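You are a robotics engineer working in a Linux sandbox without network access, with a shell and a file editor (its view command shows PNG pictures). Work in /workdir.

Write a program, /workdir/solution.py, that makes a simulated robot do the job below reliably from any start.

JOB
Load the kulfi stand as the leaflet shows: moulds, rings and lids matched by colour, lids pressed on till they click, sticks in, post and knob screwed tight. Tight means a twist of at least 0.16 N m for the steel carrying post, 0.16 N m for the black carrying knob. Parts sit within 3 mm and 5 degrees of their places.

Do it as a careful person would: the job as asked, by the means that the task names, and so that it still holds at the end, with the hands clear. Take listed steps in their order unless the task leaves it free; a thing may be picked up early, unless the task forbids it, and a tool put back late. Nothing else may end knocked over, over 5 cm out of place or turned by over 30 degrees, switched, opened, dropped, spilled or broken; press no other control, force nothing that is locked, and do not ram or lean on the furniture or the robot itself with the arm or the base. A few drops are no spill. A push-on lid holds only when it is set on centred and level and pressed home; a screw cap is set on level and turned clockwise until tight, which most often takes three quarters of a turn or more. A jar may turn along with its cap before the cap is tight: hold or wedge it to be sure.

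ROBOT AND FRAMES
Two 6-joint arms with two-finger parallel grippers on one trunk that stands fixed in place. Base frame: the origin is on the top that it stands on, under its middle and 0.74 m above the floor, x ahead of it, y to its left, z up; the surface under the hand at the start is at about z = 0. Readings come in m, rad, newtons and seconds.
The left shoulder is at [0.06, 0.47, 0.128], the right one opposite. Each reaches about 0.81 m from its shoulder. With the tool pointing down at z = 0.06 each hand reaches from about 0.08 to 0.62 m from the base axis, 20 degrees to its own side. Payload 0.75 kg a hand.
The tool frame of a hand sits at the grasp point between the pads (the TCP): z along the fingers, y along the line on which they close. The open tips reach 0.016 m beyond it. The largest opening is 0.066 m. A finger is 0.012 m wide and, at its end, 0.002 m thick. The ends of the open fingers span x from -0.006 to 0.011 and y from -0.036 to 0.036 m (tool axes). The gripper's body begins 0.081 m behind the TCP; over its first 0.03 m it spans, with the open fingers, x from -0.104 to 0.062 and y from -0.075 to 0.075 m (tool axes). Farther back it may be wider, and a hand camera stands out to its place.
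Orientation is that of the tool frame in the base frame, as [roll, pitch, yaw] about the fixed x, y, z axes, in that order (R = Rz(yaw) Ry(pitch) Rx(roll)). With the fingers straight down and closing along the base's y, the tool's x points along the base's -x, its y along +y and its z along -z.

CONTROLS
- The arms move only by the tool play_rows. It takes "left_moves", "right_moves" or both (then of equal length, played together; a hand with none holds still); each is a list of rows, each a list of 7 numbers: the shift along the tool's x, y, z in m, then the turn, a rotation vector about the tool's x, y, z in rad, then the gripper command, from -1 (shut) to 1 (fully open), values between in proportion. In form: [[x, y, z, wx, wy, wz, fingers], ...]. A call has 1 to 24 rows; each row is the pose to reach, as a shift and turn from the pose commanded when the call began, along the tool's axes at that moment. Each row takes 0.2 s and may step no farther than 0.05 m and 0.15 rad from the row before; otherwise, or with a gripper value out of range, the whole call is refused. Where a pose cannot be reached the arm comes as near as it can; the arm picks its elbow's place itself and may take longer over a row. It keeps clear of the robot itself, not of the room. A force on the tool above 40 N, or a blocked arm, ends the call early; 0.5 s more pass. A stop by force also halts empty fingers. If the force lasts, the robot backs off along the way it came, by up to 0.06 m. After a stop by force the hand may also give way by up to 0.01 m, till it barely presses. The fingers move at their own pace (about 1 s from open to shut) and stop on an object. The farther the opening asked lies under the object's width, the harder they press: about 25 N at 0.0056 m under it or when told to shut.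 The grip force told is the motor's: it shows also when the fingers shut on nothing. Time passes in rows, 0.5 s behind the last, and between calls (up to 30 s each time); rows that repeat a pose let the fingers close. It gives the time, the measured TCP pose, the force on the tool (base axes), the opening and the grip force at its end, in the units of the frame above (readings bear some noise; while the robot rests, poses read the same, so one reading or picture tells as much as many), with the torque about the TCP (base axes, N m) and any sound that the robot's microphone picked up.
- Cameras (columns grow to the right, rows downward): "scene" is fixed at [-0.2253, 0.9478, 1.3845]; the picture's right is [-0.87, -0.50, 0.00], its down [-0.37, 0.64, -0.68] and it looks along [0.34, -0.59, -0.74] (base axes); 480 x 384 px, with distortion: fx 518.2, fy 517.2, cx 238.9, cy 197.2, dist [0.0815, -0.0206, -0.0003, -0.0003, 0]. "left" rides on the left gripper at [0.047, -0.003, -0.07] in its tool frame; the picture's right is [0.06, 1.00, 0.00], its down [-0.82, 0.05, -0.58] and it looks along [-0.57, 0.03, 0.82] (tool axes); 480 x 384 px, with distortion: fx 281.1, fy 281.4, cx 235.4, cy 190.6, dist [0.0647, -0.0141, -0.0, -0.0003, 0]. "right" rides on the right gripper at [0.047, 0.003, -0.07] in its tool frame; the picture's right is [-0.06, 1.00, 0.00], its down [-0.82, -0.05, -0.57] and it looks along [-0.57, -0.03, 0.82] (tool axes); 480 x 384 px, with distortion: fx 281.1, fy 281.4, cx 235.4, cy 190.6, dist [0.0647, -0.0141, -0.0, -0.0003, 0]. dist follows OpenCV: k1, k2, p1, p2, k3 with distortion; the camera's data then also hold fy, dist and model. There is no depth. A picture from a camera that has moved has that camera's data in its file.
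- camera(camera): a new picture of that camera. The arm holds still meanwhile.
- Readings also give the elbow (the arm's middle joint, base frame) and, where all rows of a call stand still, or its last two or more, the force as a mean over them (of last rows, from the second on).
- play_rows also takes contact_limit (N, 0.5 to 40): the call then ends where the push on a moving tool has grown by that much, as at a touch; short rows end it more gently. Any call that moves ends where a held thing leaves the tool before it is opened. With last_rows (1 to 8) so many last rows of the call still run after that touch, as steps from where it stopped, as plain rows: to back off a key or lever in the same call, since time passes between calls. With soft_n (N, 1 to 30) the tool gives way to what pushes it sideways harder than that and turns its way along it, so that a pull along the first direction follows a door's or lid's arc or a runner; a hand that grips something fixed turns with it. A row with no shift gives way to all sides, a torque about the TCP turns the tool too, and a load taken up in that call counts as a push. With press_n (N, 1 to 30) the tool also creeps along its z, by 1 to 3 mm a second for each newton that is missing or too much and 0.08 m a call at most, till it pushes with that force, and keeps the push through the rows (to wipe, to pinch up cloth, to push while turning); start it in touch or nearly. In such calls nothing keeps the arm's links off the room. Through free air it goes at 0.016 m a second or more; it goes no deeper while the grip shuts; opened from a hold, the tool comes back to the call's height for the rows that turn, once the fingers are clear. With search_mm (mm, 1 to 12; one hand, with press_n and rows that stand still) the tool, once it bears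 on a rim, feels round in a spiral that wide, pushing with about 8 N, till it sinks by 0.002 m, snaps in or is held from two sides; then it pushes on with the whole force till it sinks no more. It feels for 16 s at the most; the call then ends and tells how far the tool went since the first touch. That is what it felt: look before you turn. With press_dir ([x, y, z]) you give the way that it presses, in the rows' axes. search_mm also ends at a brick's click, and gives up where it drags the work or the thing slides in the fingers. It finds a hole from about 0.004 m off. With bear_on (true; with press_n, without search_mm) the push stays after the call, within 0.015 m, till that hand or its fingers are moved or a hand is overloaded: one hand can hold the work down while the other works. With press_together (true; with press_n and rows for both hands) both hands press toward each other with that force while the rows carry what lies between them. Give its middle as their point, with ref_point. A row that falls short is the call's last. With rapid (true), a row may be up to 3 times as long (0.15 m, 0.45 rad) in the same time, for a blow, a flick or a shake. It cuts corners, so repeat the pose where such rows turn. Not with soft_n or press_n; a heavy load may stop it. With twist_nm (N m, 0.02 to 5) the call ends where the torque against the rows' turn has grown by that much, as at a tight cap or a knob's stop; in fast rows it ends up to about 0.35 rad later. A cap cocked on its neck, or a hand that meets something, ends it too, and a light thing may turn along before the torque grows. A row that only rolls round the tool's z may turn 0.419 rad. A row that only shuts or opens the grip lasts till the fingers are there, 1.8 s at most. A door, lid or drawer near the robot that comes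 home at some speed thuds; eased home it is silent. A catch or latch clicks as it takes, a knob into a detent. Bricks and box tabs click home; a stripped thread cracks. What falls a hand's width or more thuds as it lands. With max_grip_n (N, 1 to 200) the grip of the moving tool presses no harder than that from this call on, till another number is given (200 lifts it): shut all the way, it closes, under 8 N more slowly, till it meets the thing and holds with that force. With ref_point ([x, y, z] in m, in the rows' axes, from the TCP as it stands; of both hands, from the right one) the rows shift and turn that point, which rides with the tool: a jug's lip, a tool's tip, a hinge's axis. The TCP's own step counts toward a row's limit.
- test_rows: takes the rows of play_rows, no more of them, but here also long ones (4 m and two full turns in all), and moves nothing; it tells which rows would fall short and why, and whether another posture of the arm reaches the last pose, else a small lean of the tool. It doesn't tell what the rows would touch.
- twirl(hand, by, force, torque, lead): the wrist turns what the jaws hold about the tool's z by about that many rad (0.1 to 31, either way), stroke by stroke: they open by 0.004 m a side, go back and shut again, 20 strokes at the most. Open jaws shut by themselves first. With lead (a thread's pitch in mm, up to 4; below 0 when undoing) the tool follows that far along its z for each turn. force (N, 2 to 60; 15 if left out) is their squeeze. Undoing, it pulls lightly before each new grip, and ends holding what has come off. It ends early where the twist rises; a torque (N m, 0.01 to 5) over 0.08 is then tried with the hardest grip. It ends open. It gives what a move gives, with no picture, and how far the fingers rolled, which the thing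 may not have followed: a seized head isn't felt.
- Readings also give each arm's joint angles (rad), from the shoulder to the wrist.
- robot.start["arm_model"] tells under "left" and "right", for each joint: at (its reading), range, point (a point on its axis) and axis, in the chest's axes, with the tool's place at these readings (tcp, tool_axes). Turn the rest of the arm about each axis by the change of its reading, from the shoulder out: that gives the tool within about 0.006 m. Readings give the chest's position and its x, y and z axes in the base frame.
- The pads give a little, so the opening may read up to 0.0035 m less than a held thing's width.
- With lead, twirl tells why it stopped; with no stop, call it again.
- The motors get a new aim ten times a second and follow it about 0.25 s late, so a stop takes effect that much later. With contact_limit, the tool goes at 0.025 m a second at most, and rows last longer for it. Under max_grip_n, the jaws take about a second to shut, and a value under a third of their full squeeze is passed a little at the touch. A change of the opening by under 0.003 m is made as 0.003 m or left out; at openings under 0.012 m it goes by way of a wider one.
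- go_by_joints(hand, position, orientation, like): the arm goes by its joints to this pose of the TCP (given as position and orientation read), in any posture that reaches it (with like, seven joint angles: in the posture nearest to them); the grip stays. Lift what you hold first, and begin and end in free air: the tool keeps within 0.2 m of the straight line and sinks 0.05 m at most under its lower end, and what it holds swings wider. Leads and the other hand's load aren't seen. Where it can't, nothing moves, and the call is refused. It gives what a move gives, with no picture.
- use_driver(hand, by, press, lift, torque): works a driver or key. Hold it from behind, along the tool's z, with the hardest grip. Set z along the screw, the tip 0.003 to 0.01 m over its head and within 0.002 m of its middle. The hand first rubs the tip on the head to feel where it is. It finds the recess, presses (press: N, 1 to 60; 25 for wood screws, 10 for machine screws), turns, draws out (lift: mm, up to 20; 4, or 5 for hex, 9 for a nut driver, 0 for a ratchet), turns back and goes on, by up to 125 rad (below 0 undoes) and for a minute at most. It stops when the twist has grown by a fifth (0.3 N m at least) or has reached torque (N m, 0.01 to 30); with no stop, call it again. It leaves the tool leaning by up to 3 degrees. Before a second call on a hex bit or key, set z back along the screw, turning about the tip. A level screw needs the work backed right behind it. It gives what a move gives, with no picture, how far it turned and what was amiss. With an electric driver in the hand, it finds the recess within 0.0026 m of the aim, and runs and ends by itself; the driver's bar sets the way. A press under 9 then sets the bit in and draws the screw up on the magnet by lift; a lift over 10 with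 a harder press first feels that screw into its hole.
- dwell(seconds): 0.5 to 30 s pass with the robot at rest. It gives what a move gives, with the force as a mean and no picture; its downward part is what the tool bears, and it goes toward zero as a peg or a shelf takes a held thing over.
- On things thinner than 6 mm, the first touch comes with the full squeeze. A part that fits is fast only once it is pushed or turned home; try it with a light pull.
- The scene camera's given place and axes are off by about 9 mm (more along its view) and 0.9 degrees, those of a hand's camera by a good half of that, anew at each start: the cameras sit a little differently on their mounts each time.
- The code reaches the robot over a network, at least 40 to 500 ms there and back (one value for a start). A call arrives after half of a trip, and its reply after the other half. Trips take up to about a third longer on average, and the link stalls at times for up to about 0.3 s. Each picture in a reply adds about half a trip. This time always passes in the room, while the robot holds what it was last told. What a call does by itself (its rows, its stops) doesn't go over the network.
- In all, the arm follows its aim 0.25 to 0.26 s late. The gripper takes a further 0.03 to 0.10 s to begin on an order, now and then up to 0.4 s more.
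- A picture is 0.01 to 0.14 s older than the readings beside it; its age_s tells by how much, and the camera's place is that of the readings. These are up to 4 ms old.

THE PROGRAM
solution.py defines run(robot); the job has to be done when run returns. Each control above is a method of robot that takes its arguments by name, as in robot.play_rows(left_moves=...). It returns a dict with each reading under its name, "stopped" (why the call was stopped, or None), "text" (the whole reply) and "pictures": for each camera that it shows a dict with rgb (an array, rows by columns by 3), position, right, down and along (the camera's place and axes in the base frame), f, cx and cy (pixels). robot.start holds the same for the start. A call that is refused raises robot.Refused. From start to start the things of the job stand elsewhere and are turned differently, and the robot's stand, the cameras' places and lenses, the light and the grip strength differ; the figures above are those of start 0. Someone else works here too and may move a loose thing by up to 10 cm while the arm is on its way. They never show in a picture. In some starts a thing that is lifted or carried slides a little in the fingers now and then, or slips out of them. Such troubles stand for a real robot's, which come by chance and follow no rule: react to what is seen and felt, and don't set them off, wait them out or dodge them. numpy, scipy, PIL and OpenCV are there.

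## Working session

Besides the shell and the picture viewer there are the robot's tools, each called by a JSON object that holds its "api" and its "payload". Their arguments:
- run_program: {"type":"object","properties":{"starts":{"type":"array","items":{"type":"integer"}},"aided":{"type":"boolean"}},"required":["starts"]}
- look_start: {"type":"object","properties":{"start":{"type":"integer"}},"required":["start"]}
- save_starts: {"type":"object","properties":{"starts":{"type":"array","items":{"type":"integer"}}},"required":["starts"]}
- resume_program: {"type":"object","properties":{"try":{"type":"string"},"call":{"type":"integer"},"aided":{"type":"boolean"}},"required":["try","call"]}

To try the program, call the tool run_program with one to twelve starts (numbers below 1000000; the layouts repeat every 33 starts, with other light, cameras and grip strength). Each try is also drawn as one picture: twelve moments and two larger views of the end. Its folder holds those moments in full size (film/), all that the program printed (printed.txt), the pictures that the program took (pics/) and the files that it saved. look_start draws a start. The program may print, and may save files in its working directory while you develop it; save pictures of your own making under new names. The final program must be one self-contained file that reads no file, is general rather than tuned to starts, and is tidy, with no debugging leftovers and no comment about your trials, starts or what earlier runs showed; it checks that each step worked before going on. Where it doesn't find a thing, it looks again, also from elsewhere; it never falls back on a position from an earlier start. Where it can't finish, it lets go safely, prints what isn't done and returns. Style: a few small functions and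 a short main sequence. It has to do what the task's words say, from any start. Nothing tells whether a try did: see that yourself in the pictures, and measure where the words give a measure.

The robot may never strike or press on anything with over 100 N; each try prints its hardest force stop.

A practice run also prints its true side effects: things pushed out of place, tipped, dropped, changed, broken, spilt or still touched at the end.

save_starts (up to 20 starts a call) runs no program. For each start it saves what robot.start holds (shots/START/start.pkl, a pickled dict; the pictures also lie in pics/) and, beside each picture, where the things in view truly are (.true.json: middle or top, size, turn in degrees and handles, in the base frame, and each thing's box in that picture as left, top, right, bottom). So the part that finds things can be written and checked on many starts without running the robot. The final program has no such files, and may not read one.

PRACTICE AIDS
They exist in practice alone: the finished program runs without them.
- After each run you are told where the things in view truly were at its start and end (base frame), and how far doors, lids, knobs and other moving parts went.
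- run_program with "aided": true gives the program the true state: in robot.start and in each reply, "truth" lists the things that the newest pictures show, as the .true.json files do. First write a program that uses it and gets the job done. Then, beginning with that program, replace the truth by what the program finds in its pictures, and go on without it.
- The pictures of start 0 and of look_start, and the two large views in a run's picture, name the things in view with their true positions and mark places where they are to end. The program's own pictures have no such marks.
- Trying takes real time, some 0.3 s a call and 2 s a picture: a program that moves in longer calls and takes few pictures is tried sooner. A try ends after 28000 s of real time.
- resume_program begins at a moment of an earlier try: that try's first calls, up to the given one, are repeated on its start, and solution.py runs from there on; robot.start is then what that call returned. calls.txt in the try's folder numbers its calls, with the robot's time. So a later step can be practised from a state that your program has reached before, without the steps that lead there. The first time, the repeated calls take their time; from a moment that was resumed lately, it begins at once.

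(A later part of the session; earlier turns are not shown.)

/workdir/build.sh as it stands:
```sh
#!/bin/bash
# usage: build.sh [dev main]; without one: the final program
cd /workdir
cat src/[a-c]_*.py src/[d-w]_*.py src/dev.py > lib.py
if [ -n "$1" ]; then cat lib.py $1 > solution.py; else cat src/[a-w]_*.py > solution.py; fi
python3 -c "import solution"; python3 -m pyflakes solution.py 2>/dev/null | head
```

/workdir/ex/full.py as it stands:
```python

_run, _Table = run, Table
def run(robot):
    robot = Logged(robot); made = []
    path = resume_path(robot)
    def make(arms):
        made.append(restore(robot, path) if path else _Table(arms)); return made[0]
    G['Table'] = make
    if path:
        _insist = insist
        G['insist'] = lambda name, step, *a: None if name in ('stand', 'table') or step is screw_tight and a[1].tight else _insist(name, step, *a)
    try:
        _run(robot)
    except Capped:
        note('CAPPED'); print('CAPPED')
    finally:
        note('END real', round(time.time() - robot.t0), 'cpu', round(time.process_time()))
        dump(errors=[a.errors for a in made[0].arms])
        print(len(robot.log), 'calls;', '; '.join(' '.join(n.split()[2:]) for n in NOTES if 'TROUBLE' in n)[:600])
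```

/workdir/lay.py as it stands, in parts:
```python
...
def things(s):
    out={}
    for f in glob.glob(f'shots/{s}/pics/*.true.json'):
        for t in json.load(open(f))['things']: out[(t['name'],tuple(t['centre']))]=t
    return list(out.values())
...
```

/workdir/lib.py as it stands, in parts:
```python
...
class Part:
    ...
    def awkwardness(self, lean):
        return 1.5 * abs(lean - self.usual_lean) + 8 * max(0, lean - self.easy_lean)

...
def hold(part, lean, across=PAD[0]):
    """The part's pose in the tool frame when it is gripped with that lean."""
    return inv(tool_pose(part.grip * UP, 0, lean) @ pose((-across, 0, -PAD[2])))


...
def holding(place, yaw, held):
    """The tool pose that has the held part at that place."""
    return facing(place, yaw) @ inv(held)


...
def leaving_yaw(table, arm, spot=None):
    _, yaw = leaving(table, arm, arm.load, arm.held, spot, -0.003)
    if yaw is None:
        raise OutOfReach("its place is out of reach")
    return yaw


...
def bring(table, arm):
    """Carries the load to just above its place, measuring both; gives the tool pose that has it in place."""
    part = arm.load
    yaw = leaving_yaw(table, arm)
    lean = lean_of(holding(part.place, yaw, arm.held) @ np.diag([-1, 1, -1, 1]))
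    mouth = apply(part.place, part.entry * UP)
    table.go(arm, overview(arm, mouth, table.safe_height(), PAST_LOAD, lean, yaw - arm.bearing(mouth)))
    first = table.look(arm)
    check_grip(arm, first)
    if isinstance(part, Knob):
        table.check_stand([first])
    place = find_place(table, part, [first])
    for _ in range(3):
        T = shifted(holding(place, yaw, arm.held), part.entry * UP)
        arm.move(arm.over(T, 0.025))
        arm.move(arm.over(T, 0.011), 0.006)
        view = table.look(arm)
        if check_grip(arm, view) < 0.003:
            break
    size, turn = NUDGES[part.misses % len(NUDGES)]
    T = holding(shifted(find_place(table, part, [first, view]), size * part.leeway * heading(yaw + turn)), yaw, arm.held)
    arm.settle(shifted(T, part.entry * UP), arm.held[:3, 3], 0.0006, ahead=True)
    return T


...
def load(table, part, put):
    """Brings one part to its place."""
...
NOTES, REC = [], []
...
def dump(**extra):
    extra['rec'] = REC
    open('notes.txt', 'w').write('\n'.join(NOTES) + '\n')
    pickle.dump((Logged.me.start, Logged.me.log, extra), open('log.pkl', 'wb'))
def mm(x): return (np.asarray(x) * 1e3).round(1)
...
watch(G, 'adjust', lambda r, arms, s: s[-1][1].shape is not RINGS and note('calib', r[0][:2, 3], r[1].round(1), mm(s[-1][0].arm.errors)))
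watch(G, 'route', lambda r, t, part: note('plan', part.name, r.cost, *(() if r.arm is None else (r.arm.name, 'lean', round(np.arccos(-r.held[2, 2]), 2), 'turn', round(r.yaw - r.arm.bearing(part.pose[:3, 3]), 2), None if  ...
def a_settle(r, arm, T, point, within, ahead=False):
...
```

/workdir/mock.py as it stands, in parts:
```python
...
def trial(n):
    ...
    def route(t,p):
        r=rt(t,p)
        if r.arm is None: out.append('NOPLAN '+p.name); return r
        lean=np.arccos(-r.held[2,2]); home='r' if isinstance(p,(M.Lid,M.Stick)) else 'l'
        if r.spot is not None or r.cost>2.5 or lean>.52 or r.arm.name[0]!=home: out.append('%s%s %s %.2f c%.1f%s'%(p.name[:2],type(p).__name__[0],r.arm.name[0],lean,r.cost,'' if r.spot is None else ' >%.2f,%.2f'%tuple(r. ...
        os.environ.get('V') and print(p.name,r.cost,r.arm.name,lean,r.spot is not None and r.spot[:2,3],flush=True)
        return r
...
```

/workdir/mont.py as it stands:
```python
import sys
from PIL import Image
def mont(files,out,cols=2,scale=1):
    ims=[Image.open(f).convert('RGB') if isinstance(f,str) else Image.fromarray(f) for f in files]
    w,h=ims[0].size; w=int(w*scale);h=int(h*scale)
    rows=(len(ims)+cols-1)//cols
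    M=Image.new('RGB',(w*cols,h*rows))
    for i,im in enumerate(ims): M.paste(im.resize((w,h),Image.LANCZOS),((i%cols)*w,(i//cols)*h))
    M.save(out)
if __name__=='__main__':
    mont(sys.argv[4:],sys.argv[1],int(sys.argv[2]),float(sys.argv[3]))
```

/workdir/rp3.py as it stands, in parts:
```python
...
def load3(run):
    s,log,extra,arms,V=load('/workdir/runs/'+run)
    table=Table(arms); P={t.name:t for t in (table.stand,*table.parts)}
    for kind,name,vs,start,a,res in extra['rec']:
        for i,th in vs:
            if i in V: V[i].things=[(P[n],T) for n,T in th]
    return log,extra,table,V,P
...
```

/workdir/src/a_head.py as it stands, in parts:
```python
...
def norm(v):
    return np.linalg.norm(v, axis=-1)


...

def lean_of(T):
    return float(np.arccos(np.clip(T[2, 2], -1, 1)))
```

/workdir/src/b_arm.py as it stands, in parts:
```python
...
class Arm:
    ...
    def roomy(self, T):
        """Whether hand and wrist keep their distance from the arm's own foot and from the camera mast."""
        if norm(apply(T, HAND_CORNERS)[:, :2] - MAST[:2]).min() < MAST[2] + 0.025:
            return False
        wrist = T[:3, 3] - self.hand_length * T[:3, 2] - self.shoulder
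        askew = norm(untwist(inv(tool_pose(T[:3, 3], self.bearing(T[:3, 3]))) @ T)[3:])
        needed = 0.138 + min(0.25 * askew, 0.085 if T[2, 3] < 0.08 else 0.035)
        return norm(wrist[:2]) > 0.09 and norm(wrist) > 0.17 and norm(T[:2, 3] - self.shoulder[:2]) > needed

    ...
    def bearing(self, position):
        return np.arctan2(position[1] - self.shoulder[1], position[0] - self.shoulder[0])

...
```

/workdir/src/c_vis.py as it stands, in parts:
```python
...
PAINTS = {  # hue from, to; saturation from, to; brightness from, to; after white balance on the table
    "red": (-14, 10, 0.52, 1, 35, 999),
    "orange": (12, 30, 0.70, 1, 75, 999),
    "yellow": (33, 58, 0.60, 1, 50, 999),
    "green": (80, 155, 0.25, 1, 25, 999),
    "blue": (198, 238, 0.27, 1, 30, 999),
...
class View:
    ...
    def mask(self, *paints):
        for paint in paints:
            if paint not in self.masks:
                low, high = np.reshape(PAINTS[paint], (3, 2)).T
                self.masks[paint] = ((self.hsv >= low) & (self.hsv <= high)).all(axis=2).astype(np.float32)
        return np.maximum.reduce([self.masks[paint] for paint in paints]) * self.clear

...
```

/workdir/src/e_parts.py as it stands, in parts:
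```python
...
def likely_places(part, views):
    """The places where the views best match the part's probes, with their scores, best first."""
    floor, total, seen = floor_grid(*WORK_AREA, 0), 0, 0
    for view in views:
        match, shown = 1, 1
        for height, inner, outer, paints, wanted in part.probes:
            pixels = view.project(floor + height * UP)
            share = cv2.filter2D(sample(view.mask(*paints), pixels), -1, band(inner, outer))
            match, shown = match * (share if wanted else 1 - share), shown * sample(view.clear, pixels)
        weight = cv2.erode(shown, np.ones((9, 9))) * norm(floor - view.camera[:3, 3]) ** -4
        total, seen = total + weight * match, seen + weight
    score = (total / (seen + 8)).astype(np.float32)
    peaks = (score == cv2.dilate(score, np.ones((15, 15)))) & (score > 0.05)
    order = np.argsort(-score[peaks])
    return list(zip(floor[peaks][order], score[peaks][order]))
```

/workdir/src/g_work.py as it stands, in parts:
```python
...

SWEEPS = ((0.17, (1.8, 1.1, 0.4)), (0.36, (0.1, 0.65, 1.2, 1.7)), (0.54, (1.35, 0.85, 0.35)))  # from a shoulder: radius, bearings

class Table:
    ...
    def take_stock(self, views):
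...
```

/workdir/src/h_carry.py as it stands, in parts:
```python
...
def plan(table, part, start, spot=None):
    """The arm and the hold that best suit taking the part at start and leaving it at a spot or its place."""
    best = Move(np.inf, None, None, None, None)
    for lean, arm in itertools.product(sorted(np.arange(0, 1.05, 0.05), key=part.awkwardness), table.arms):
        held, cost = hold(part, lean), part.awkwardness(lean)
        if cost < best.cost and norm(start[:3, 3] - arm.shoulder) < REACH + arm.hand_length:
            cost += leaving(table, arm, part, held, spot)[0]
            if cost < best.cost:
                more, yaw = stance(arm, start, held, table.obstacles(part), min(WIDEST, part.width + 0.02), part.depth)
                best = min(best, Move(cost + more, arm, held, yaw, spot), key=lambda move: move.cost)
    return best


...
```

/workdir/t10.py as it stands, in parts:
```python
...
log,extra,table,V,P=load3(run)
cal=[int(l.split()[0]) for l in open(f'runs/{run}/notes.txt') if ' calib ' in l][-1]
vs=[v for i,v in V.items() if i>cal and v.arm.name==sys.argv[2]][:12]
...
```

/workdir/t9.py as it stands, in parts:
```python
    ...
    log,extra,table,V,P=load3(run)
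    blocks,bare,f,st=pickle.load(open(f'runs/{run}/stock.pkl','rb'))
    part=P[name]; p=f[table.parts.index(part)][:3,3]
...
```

View /workdir/v/a.png

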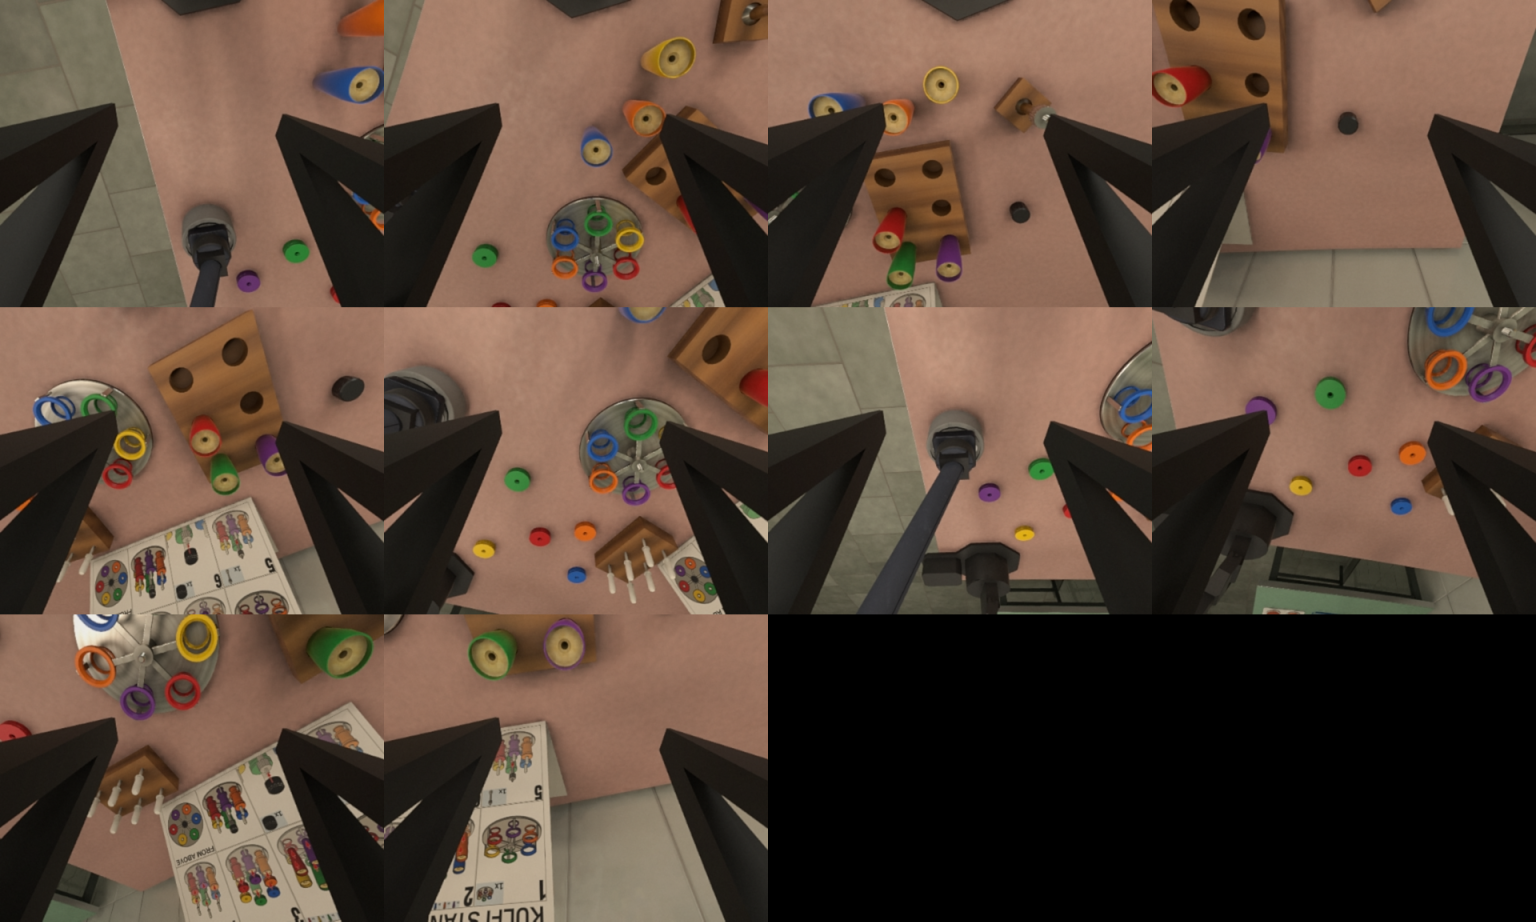

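```bash
cd /workdir && cat > t11.py <<'EOF'
import pickle,numpy as np
R=[]
for n in range(33):
    b,bare,f,st=pickle.load(open(f'v/stock_{n}.pkl','rb'))
    for i,T in enumerate(f):
        if T is None: print(n,i,None); continue
        x,y=T[:2,3]; s=1 if y>0 else -1
        R.append((n,i,x,y,np.hypot(x-.06,abs(y)-.47),-np.arctan2(abs(y)-.47,x-.06)))
R=np.array(R)
np.set_printoptions(precision=3,suppress=True)
print(R[np.argsort(R[:,5])[:14]]); print(R[np.argsort(-R[:,5])[:6]]); print(R[np.argsort(R[:,4])[:8]]); print(R[np.argsort(-R[:,4])[:6]])
EOF
python3 t11.py
```

```text
[[32.     7.     0.214 -0.495  0.156 -0.161]
 [12.    18.     0.385  0.522  0.329 -0.159]
 [14.    19.     0.217  0.492  0.159 -0.139]
 [12.    19.     0.199  0.486  0.14  -0.115]
 [ 3.    19.     0.397  0.501  0.338 -0.092]
 [ 2.    18.     0.313  0.492  0.254 -0.087]
 [23.    19.     0.298  0.483  0.238 -0.055]
 [11.     7.     0.295 -0.474  0.235 -0.017]
 [10.    18.     0.433  0.474  0.373 -0.011]
 [20.    18.     0.361  0.465  0.301  0.017]
 [28.    19.     0.31   0.465  0.25   0.02 ]
 [27.    18.     0.499  0.456  0.439  0.032]
 [18.    18.     0.553  0.453  0.493  0.034]
 [17.    18.     0.541  0.453  0.481  0.035]]
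[[ 7.     7.    -0.056 -0.324  0.186  2.242]
 [ 7.     1.    -0.044  0.159  0.328  1.894]
 [20.     1.     0.025  0.294  0.179  1.767]
 [ 4.     1.     0.025  0.288  0.185  1.761]
 [24.     1.     0.001  0.156  0.319  1.757]
 [ 7.     8.    -0.002 -0.135  0.341  1.754]]
[[ 6.     7.     0.109  0.387  0.096  1.037]
 [29.     7.     0.076 -0.333  0.138  1.455]
 [12.    19.     0.199  0.486  0.14  -0.115]
 [14.     7.     0.139 -0.351  0.143  0.985]
 [30.     7.     0.163 -0.366  0.146  0.79 ]
 [19.    19.     0.175  0.372  0.151  0.706]
 [17.     1.     0.142  0.342  0.152  1.001]
 [12.     1.     0.067  0.318  0.152  1.525]]
[[25.     2.     0.502  0.003  0.643  0.813]
 [17.    16.     0.544 -0.114  0.601  0.634]
 [18.    17.     0.544 -0.126  0.594  0.618]
 [13.    17.     0.535 -0.12   0.59   0.635]
 [23.    12.     0.529 -0.123  0.583  0.637]
 [ 2.    17.     0.523 -0.117  0.582  0.651]]
```

```bash
cd /workdir && cat lay.py; cat > t12.py <<'EOF'
import pickle,numpy as np
from lay import things
C=("red", "yellow", "green", "blue", "orange", "purple")
names=[c+' kulfi mould' for c in C]+[c+' mould lid' for c in C]
for n in range(33):
    b,bare,f,st=pickle.load(open(f'v/stock_{n}.pkl','rb'))
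    TH={t['name']:t['centre'] for t in things(n)}
    out=[]
    for i,name in enumerate(names):
        if name not in TH: out.append('?'+name[:2]+name[-3:]); continue
        d=np.hypot(*(f[i][:2,3]-TH[name][:2]))
        if d>.012: out.append(f'{name} {d:.3f} {TH[name]}')
    print(n,out)
EOF
python3 t12.py
```

```text
import json,glob,numpy as np,cv2
from mont import mont
C=dict(red=(220,30,30),yellow=(230,200,0),green=(0,160,40),blue=(30,60,230),orange=(255,130,0),purple=(140,30,200))
def things(s):
    out={}
    for f in glob.glob(f'shots/{s}/pics/*.true.json'):
        for t in json.load(open(f))['things']: out[(t['name'],tuple(t['centre']))]=t
    return list(out.values())
if __name__=='__main__':
  ims=[]
  for s in range(33):
    T=things(s);st=[t for t in T if 'stand' in t['name']][0];c=np.array(st['centre'][:2])
    im=np.full((200,280,3),255,np.uint8);px=lambda p:(int(140-p[1]*250),int(170-p[0]*250))
    for y in (.47,-.47): cv2.circle(im,px((.06,y)),int(.535*250),(200,200,200),1)
    cv2.circle(im,px((0,0)),4,(0,0,0),1)
    for t in T:
        col=C.get(t['name'].split()[0],(90,90,90));cv2.circle(im,px(t['centre']),int(t['size'][0]*125)+1,col,-1 if 'lid' not in t['name'] and 'stand' not in t['name'] else 1)
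    L,R=[np.hypot(c[0]-.06,c[1]-y) for y in (.47,-.47)]
    cv2.putText(im,f'{s} L{L:.3f} R{R:.3f}',(2,12),0,.4,(0,0,0));ims.append(im)
  mont(ims,'v/a.png',6)
0 ['?bllid', '?orlid', '?pulid']
1 ['?orlid', '?pulid']
2 ['?bluld', '?orlid', '?pulid']
3 ['?bllid', '?orlid', '?pulid']
4 ['?bllid', '?orlid', '?pulid']
5 ['?bllid', '?orlid', '?pulid']
6 ['yellow kulfi mould 0.012 [0.127, 0.311, 0.048]', 'yellow mould lid 0.616 [0.016, -0.222, 0.007]', '?bllid', '?orlid', '?pulid']
7 ['?bllid', '?orlid', '?pulid']
8 ['?bllid', '?orlid', '?pulid']
9 ['?bllid', '?orlid', '?pulid']
10 ['?bllid', '?orlid', '?pulid']
11 ['?bllid', '?orlid', '?pulid']
12 ['?bllid', '?orlid', '?pulid']
13 ['?bllid', '?orlid', '?pulid']
14 ['?yeuld', '?orlid', '?pulid']
15 ['?bllid', '?orlid', '?pulid']
16 ['?bllid', '?orlid', '?pulid']
17 ['?bllid', '?orlid', '?pulid']
18 ['?bllid', '?orlid', '?pulid']
19 ['?bllid', '?orlid', '?pulid']
20 ['?bllid', '?orlid', '?pulid']
21 ['?bllid', '?orlid', '?pulid']
22 ['?bllid', '?orlid', '?pulid']
23 ['?bllid', '?orlid', '?pulid']
24 ['?bllid', '?orlid', '?pulid']
25 ['?bllid', '?orlid', '?pulid']
26 ['purple kulfi mould 0.012 [0.448, 0.336, 0.054]', '?bllid', '?orlid', '?pulid']
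27 ['?bllid', '?orlid', '?pulid']
28 ['?bllid', '?orlid', '?pulid']
29 ['?puuld', '?bllid', '?pulid']
30 ['?bllid', '?orlid', '?pulid']
31 ['?bllid', '?orlid', '?pulid']
32 ['?bllid', '?orlid', '?pulid']
```

```bash
cd /workdir && python3 - <<'EOF'
import re
def sub(f,a,b):
    s=open(f).read(); assert s.count(a)==1,(f,a,s.count(a)); open(f,'w').write(s.replace(a,b))
sub('src/c_vis.py','''    "orange": (12, 30, 0.70, 1, 75, 999),
    "yellow": (33, 58, 0.60, 1, 50, 999),
''','''    "orange": [(12, 30, 0.70, 1, 75, 999), (12, 37, 0.62, 1, 165, 999)],  # the second range: over-exposed
    "yellow": [(33, 58, 0.60, 1, 50, 165), (38, 66, 0.60, 1, 50, 999), (47, 66, 0.38, 1, 160, 999)],
''')
sub('src/c_vis.py','''                low, high = np.reshape(PAINTS[paint], (3, 2)).T
                self.masks[paint] = ((self.hsv >= low) & (self.hsv <= high)).all(axis=2).astype(np.float32)
''','''                ranges = np.reshape(PAINTS[paint], (-1, 3, 2)).astype(float)
                self.masks[paint] = np.max([cv2.inRange(self.hsv, *limits.T) for limits in ranges], axis=0) / np.float32(255)
''')
sub('src/g_work.py','((0.17, (1.8, 1.1, 0.4)), (0.36, (0.1, 0.65, 1.2, 1.7)),','((0.17, (1.8, 1.1, 0.45, -0.15)), (0.36, (0.0, 0.6, 1.2, 1.7)),')
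sub('src/e_parts.py','(score > 0.05)','(score > 0.02)')
sub('src/h_carry.py','np.arange(0, 1.05, 0.05)','np.arange(-6, 21) * 0.05')
sub('src/b_arm.py','''self.bearing(T[:3, 3]))) @ T)[3:])
        needed = 0.138 + min(0.25 * askew, 0.085 if T[2, 3] < 0.08 else 0.035)''','''self.bearing(T[:3, 3]), -0.2)) @ T)[3:])
        needed = 0.125 + min(0.25 * max(0.0, askew - 0.15), 0.098 if T[2, 3] < 0.08 else 0.048)''')
EOF
grep -n "lean_of\|lean" src/h_carry.py src/i_put.py; ./build.sh ex/full.py
cat > t7.py <<'EOF'
from rp3 import *
import sys
for run in sys.argv[1:]:
    log,extra,table,V,P=load3(run)
    blocks,bare,f,table.stand.found=pickle.load(open(f'runs/{run}/stock.pkl','rb'))
    cal=[int(l.split()[0]) for l in open(f'runs/{run}/notes.txt') if ' calib ' in l][-1]
    views=[v for i,v in V.items() if cal<i]; NOTES.clear(); t0=time.time()
    table.take_stock(views)
    err=[norm((p.found-x)[:2,3]) for p,x in zip(table.parts,f) if not isinstance(p,Stick)]
    print(run,len(views),'%.0fs'%(time.time()-t0),mm(max(err)),' '.join(n[n.index('['):].replace(', ',',').replace('0.','.') for n in NOTES if 'scores' in n),flush=True)
    if int(run[9:])==204: pickle.dump((table.blocks,table.bare,[p.found for p in table.parts],table.stand.found),open(f'v/stock_{int(run[9:])%33}.pkl','wb'))
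    del log,V,views
EOF
python3 t7.py 029_start204 030_start212 030_start216 030_start221 030_start227 029_start202 029_start199
```

```text
src/h_carry.py:51:    for lean, arm in itertools.product(sorted(np.arange(-6, 21) * 0.05, key=part.awkwardness), table.arms):
src/h_carry.py:52:        held, cost = hold(part, lean), part.awkwardness(lean)
src/h_carry.py:172:    lean = lean_of(holding(part.place, yaw, arm.held) @ np.diag([-1, 1, -1, 1]))
src/h_carry.py:174:    table.go(arm, overview(arm, mouth, table.safe_height(), PAST_LOAD, lean, yaw - arm.bearing(mouth)))
src/i_put.py:139:def turning_hold(part, lean):
src/i_put.py:140:    return hold(part, lean, PAD[0] if lean else 0.001)
src/i_put.py:144:    """The least lean that lets the arm turn the part a good way: lean, and the yaws from start to end of a stroke."""
src/i_put.py:145:    for lean in np.arange(0, 0.9, 0.05):
src/i_put.py:146:        held, middle = turning_hold(part, lean), arm.bearing(part.place[:3, 3])
src/i_put.py:147:        for half in np.arange(2.7 if lean == 0 else 1.2, 0.75, -0.1):
src/i_put.py:150:                return lean, np.array([middle + half, middle - half])
src/i_put.py:198:    """Turns the part down stroke by stroke, with the arm that has to lean less, till the twist is what is asked."""
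src/i_put.py:199:    (lean, yaws), arm = min(((stroke_for(arm, part), arm) for arm in table.arms), key=lambda choice: choice[0][0])
src/i_put.py:202:    held, arm.opening = turning_hold(part, lean), part.width + 0.02
src/i_put.py:211:                    twist_nm = tighten(table, arm, part, hold(part, lean), yaws.mean())
029_start204 20 22s 616.5 [.37,.02] [.31,.12,.06] [.53,.02] [.27] [.47] [.42,.02] [.88,.18,.13] [.9,.29,.21] [.95,.33,.24] [.9,.24,.17] [.94,.2,.12] [.93,.2,.15] [.76,.22,.22] [.88,.26,.23] [.75,.73,.72,.66,.63,.41,.18,.05]
030_start212 20 22s 4.2 [.23] [.42,.15,.13] [.44,.02] [.11] [.08] [.37] [.93,.16,.14] [.88,.33,.17] [.93,.26,.14] [.9,.23,.13] [.96,.19,.17] [.92,.19,.08] [.64,.25,.15] [.78,.28,.26] [.71,.71,.66,.66,.62,.56,.27,.08]
030_start216 20 21s 3.0 [.29,.02] [.29,.07,.06] [.41] [.15] [.43,.02] [.37] [.94,.25,.13] [.55,.21,.1] [.93,.29,.18] [.84,.28,.1] [.94,.21,.1] [.92,.24,.21] [.76,.17,.17] [.79,.25,.23] [.73,.73,.71,.67,.66,.52,.28,.05]
030_start221 20 23s 9.5 [.35] [.39,.1,.09] [.46,.04,.03] [.09] [.57] [.35,.06] [.93,.21,.18] [.9,.22,.17] [.95,.29,.18] [.9,.24,.2] [.92,.23,.12] [.95,.21,.17] [.67,.18,.18] [.67,.26,.23] [.74,.68,.67,.66,.65,.64,.44,.1]
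030_start227 20 22s 0.0 [.31] [.39,.07,.06] [.44,.03,.02] [.19] [.24] [.43] [.92,.17,.17] [.65,.21,.12] [.91,.28,.17] [.91,.27,.16] [.94,.15,.15] [.93,.19,.18] [.78,.25,.19] [.85,.23,.22] [.74,.73,.72,.71,.68,.66,.17,.04]
029_start202 20 22s 0.0 [.18] [.23,.08,.06] [.35] [.11] [.44] [.4,.02] [.93,.19,.15] [.92,.18,.18] [.94,.32,.15] [.94,.27,.12] [.95,.14,.1] [.92,.16,.14] [.65,.21,.19] [.84,.34,.22] [.75,.71,.71,.7,.64,.64,.07,.06]
029_start199 20 21s 3.0 [.35] [.3,.1,.08] [.51,.03] [.24] [.46] [.45] [.93,.23,.17] [.93,.32,.2] [.94,.34,.22] [.94,.25,.14] [.95,.19,.13] [.93,.22,.19] [.76,.21,.2] [.88,.34,.21] [.75,.75,.73,.72,.67,.65,.09,.07]
```

```bash
cd /workdir && python3 - <<'EOF'
def sub(f,a,b):
    s=open(f).read(); assert s.count(a)==1,(f,a,s.count(a)); open(f,'w').write(s.replace(a,b))
sub('src/h_carry.py','''    yaw = leaving_yaw(table, arm)
    lean = lean_of(holding(part.place, yaw, arm.held) @ np.diag([-1, 1, -1, 1]))
''','''    yaw, lean = leaving_yaw(table, arm), np.arcsin(arm.held[2, 0])
''')
sub('src/a_head.py','''

def lean_of(T):
    return float(np.arccos(np.clip(T[2, 2], -1, 1)))
''','')
sub('src/e_parts.py','8 * max(0, lean - self.easy_lean)','8 * max(0, lean - self.easy_lean) + 2 * max(0, -lean)')
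sub('src/dev.py','round(np.arccos(-r.held[2, 2]), 2)','round(np.arcsin(r.held[2, 0]), 2)')
sub('mock.py','lean=np.arccos(-r.held[2,2])','lean=np.arcsin(r.held[2,0])')
sub('mock.py','or lean>.52 or','or lean>.52 or lean<-.01 or')
EOF
grep -n lean_of src/*.py; ./build.sh ex/full.py; python3 -c "
from lib import *
class P: grip=.01
print(np.arcsin(hold(P,.3)[2,0]),np.arcsin(hold(P,-.2)[2,0]))"; python3 t9.py 030_start216:yellow_lid 030_start227:yellow_lid
(nohup python3 mock.py 12 14 29 30 19 17 32 6 15 16 24 0 1 2 3 4 5 > v/mock1.txt 2>&1 &) ; (nohup python3 mock.py 7 8 9 10 11 13 18 20 21 22 23 25 26 27 28 31 > v/mock2.txt 2>&1 &)
```

```text
0.3 -0.19999999999999998
030_start216 yellow lid [ 0.094 -0.276  0.   ]
   0.19 [[45.24, 46.07, 46.94], [0.55, 0.56, 0.59], [210.34, 213.05, 215.66]] 0.26 [[45.44, 46.01, 46.87], [0.56, 0.57, 0.58], [211.06, 212.85, 215.69]]
   1.00 [[45.67, 46.0, 46.42], [0.81, 0.83, 0.84], [175.49, 180.86, 184.66]] 1.00 [[45.68, 46.03, 46.29], [0.82, 0.83, 0.84], [175.52, 181.05, 183.31]]
   0.96 [[48.87, 50.21, 53.01], [0.5, 0.59, 0.65], [193.21, 203.57, 203.98]] 1.00 [[49.83, 51.78, 54.04], [0.51, 0.55, 0.64], [201.77, 203.76, 204.09]]
   1.00 [[45.4, 46.86, 47.46], [0.73, 0.76, 0.79], [190.58, 209.27, 211.09]] 1.00 [[46.95, 47.34, 47.51], [0.75, 0.77, 0.79], [202.92, 209.55, 210.84]]
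030_start227 yellow lid [ 0.076 -0.333  0.   ]
   0.57 [[45.44, 45.57, 45.71], [0.59, 0.6, 0.62], [211.49, 212.82, 214.48]] 0.84 [[45.39, 45.66, 45.75], [0.6, 0.61, 0.62], [212.2, 213.54, 214.43]]
   0.96 [[46.21, 46.45, 46.71], [0.78, 0.83, 0.87], [174.78, 186.51, 197.25]] 1.00 [[46.35, 46.48, 46.67], [0.81, 0.82, 0.85], [182.57, 192.63, 197.47]]
   0.68 [[45.89, 47.13, 47.51], [0.74, 0.85, 0.94], [188.76, 195.66, 201.04]] 0.84 [[46.74, 47.18, 47.62], [0.81, 0.91, 0.95], [188.94, 196.58, 200.56]]
   0.99 [[45.18, 47.02, 47.46], [0.85, 0.88, 0.91], [171.28, 192.99, 198.7]] 1.00 [[47.03, 47.52, 47.75], [0.88, 0.92, 0.94], [189.08, 197.29, 199.2]]
```

```bash
cd /workdir && sed -i 's/(47, 66, 0.38, 1, 160, 999)/(44, 66, 0.42, 1, 160, 999)/' src/c_vis.py && sleep 540; cat v/mock1.txt v/mock2.txt
```

```text
12 504 calls 3415 rows 36s [0.0, 0.55, 0.0, 0.65] blL r 0.20 c1.1 >0.22,-0.08 | blL l 0.20 c0.1 | grL l 0.20 c0.0 | yeL r 0.10 c1.3 >0.23,-0.09 | yeL l 0.20 c0.1 | puL l 0.20 c0.0 | blS l 0.65 c2.7 | grS r 0.80 c4.2 | orS r 0.60 c2.2 | yeS r 0.55 c1.7 | knK l -0.05 c0.2
14 520 calls 3478 rows 64s [0.0, 0.25, 0.0, 0.35] reL r 0.20 c1.5 >0.12,-0.16 | reL l 0.35 c0.4 | puL r 0.20 c1.2 >0.12,-0.16 | puL l 0.35 c0.2 | yeL r -0.00 c1.4 >0.12,-0.16 | reS r 0.60 c2.2 | puS r 0.60 c2.2
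29 464 calls 3090 rows 20s [0.0, 0.0, 0.0, 0.0] yeL r -0.05 c0.5
30 619 calls 3941 rows 23s [0.4, 0.0, 0.45, 0.05] yeM l 0.20 c1.0 >0.15,0.02 | yeM r 0.20 c0.0 | reM l 0.20 c1.0 >0.15,0.02 | reM r 0.20 c0.0 | poP l -0.00 c1.2 >0.15,0.01 | poP r 0.15 c0.2
19 520 calls 3378 rows 29s [0.1, 0.0, 0.15, 0.0] grL l 0.20 c0.1 | blL r 0.05 c1.3 >0.14,0.08 | blL l 0.20 c0.1 | knK l -0.00 c1.3 >0.14,0.08 | knK r 0.20 c0.3
17 626 calls 3874 rows 26s [0.1, 0.5, 0.15, 0.55] yeM l 0.05 c1.5 >0.14,0.02 | grL l 0.20 c0.0 | blL r 0.20 c1.1 >0.18,0.01 | blL l 0.20 c0.1 | grS r 0.75 c3.7 | blS r 0.75 c3.7 | yeS r 0.55 c1.7
32 546 calls 3635 rows 36s [0.45, 0.0, 0.5, 0.0] reM r 0.45 c0.8 | yeM l 0.20 c1.0 >0.15,0.07 | yeM r 0.20 c0.0 | puM l 0.20 c1.1 >0.15,0.07 | puM r 0.20 c0.1 | blM r -0.10 c1.2 | poP l -0.00 c1.0 >0.16,0.02 | poP r -0.00 c0.0 | knK l -0.00 c1.0 >0.12,0.07 | knK r -0.00 c0.0
6 490 calls 3256 rows 49s [0.0, 0.0, 0.0, 0.0] yeM l 0.10 c1.3 >0.38,0.05 | blM l -0.20 c1.5 | blL r -0.10 c1.3 | grL l 0.20 c0.2 | knK l -0.15 c1.2
15 527 calls 3558 rows 19s [0.55, 0.0, 0.6, 0.0] yeM l 0.20 c1.0 >0.20,-0.01 | yeM r 0.20 c0.0 | reM l 0.20 c1.0 >0.20,-0.01 | reM r 0.20 c0.0 | poP l -0.00 c1.1 >0.16,0.01 | poP r 0.05 c0.1 | knK l -0.00 c1.2 >0.16,-0.01 | knK r 0.10 c0.2
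16 686 calls 4180 rows 29s [0.45, 0.15, 0.55, 0.25] orM l 0.20 c1.0 >0.12,-0.02 | orM r 0.20 c0.0 | blM r 0.20 c0.0 | grL l 0.25 c0.1 | reS r 0.55 c1.7 | puS r 0.55 c1.7 | poP l -0.00 c1.4 >0.22,0.01 | poP r 0.25 c0.4 | knK l -0.00 c1.5 >0.14,-0.04 | knK r 0.30 c0.5
24 497 calls 3261 rows 34s [0.15, 0.0, 0.2, 0.0] knK l 0.05 c1.3 >0.10,0.09 | knK r 0.05 c0.2
0 557 calls 3568 rows 18s [0.1, 0.0, 0.15, 0.1] grL l 0.20 c0.1
1 635 calls 4059 rows 28s [0.15, 0.2, 0.2, 0.25] yeM l 0.15 c1.1 >0.23,-0.03 | yeM r 0.20 c0.0 | grL l 0.40 c0.8 | blS r 0.55 c1.7 | grS r 0.55 c1.7 | knK l -0.00 c1.4 >0.18,-0.01
2 487 calls 3213 rows 24s [0.0, 0.4, 0.0, 0.45] yeL r 0.15 c1.1 >0.15,0.02 | yeL l 0.20 c0.0 | grL l 0.20 c0.2 | yeS r 0.70 c3.2 | grS r 0.60 c2.2 | reS r 0.60 c2.2
3 488 calls 3299 rows 30s [0.0, 0.35, 0.0, 0.45] blL r 0.15 c1.2 >0.15,0.02 | blL l 0.20 c0.1 | grL l 0.25 c0.3 | puL l 0.20 c0.0 | blS r 0.70 c3.2 | grS r 0.70 c3.2
4 490 calls 3179 rows 52s [0.0, 0.1, 0.0, 0.2] blL r 0.05 c1.4 >0.13,-0.19 | orS r 0.55 c1.7
5 473 calls 3088 rows 23s [0.0, 0.1, 0.0, 0.2] grL l 0.20 c0.0
7 497 calls 3195 rows 33s [0.0, 0.0, 0.0, 0.0] blL r 0.05 c1.5 >0.15,-0.20
8 519 calls 3410 rows 24s [0.0, 0.35, 0.0, 0.45] orL r 0.25 c1.2 >0.24,-0.11 | orL l 0.20 c0.1 | blL r 0.20 c1.0 >0.24,-0.11 | blL l 0.20 c0.0 | puL l 0.20 c0.2 | orS r 0.70 c3.2 | blS r 0.60 c2.2 | knK l -0.05 c0.9
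9 629 calls 4026 rows 26s [0.05, 0.6, 0.15, 0.7] blL r 0.20 c1.1 >0.14,0.02 | blL l 0.20 c0.1 | grL l 0.20 c0.0 | yeL r 0.20 c1.5 >0.15,0.02 | yeL l 0.40 c0.5 | puL l 0.20 c0.2 | blS r 0.85 c4.7 | grS r 0.85 c4.7 | orS r 0.60 c2.2 | yeS r 0.60 c2.2
10 667 calls 4105 rows 22s [0.05, 0.35, 0.15, 0.4] reM r 0.40 c0.3 | grL l 0.35 c0.7 | blL r 0.20 c1.2 >0.18,0.03 | blL l 0.20 c0.1 | yeL r 0.15 c1.2 >0.18,0.03 | puL l 0.25 c0.1 | grS r 0.70 c3.2 | blS r 0.65 c2.7
11 466 calls 3137 rows 28s [0.0, 0.0, 0.05, 0.0] grL l 0.25 c0.1 | knK l -0.00 c1.3 >0.12,-0.04 | knK r 0.10 c0.2
13 511 calls 3451 rows 27s [0.0, 0.6, 0.0, 0.7] orL r 0.20 c1.0 >0.18,0.07 | orL l 0.20 c0.0 | puL r 0.20 c1.2 >0.18,0.07 | puL l 0.20 c0.2 | blL r 0.20 c1.2 >0.18,0.07 | blL l 0.20 c0.1 | orS r 0.85 c4.7 | puS r 0.75 c3.7 | blS r 0.70 c3.2
18 514 calls 3505 rows 34s [0.0, 0.75, 0.0, 0.8] yeM l 0.10 c1.4 >0.12,0.02 | grL l 0.20 c0.0 | blL r 0.20 c1.1 >0.15,-0.02 | blL l 0.20 c0.1 | yeL r 0.15 c1.2 >0.15,0.02 | yeL l 0.20 c0.1 | puL l 0.35 c0.2 | grS r 0.95 c5.6 | blS r 0.90 c5.1 | yeS r 0.75 c3.7 | orS r 0.60 c2.2
20 470 calls 3110 rows 38s [0.0, 0.05, 0.0, 0.15] grL l 0.20 c0.1 | knK l 0.10 c5.3
21 635 calls 4035 rows 26s [0.15, 0.05, 0.2, 0.15] reM l 0.20 c1.0 >0.16,0.02 | reM r 0.20 c0.0 | grL l 0.20 c0.2 | knK l -0.00 c1.4 >0.15,0.01 | knK r 0.25 c0.4
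22 513 calls 3436 rows 26s [0.2, 0.0, 0.25, 0.0] puM l 0.20 c1.0 >0.14,-0.02 | puM r 0.20 c0.0 | yeL r 0.05 c1.4 >0.14,0.02 | yeL l 0.20 c0.2
23 485 calls 3188 rows 23s [0.0, 0.3, 0.0, 0.45] grL l 0.20 c0.0 | blL r 0.20 c1.3 >0.15,-0.04 | blL l 0.20 c0.1 | grS r 0.70 c3.2 | blS r 0.60 c2.2
25 523 calls 3561 rows 42s [0.4, 0.0, 0.45, 0.0] yeM r 0.30 c0.2 | reM l 0.20 c1.0 >0.16,-0.02 | reM r 0.20 c0.0 | blL r 0.05 c1.3 >0.15,-0.02 | blL l 0.20 c0.1 | poP l -0.00 c1.1 >0.15,0.02 | poP r 0.05 c0.1 | knK l -0.00 c1.2 >0.15,-0.02 | knK r 0.10 c0.2
26 488 calls 3237 rows 23s [0.0, 0.25, 0.0, 0.35] orL r 0.25 c1.1 >0.16,0.14 | orL l 0.20 c0.0 | orS r 0.65 c2.7
27 513 calls 3280 rows 26s [0.0, 0.35, 0.0, 0.45] yeM l 0.10 c1.2 >0.15,-0.01 | blL r 0.20 c1.1 >0.16,0.02 | blL l 0.20 c0.1 | grL l 0.20 c0.1 | blS r 0.65 c2.7 | grS r 0.65 c2.7
28 517 calls 3422 rows 28s [0.0, 0.5, 0.0, 0.6] yeM l 0.05 c1.5 >0.11,0.04 | grL l 0.20 c0.0 | blL r 0.20 c1.1 >0.17,-0.01 | blL l 0.20 c0.1 | yeL r 0.20 c1.2 >0.17,-0.01 | yeL l 0.25 c0.2 | grS r 0.80 c4.2 | blS r 0.70 c3.2 | yeS r 0.60 c2.2
31 496 calls 3333 rows 45s [0.0, 0.0, 0.0, 0.15] yeM l 0.05 c1.3 >0.16,0.07 | yeM r 0.20 c0.1 | grL l 0.20 c0.2 | yeL r 0.10 c1.2 >0.14,0.05 | puL l 0.20 c0.0 | knK l -0.10 c1.1
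```

```bash
cd /workdir && ./build.sh ex/full.py && rm -rf src_031 && cp -r src src_031 && df -h . | tail -1
```

```text
/dev/vda        252G  6.1G   76G   8% /
```

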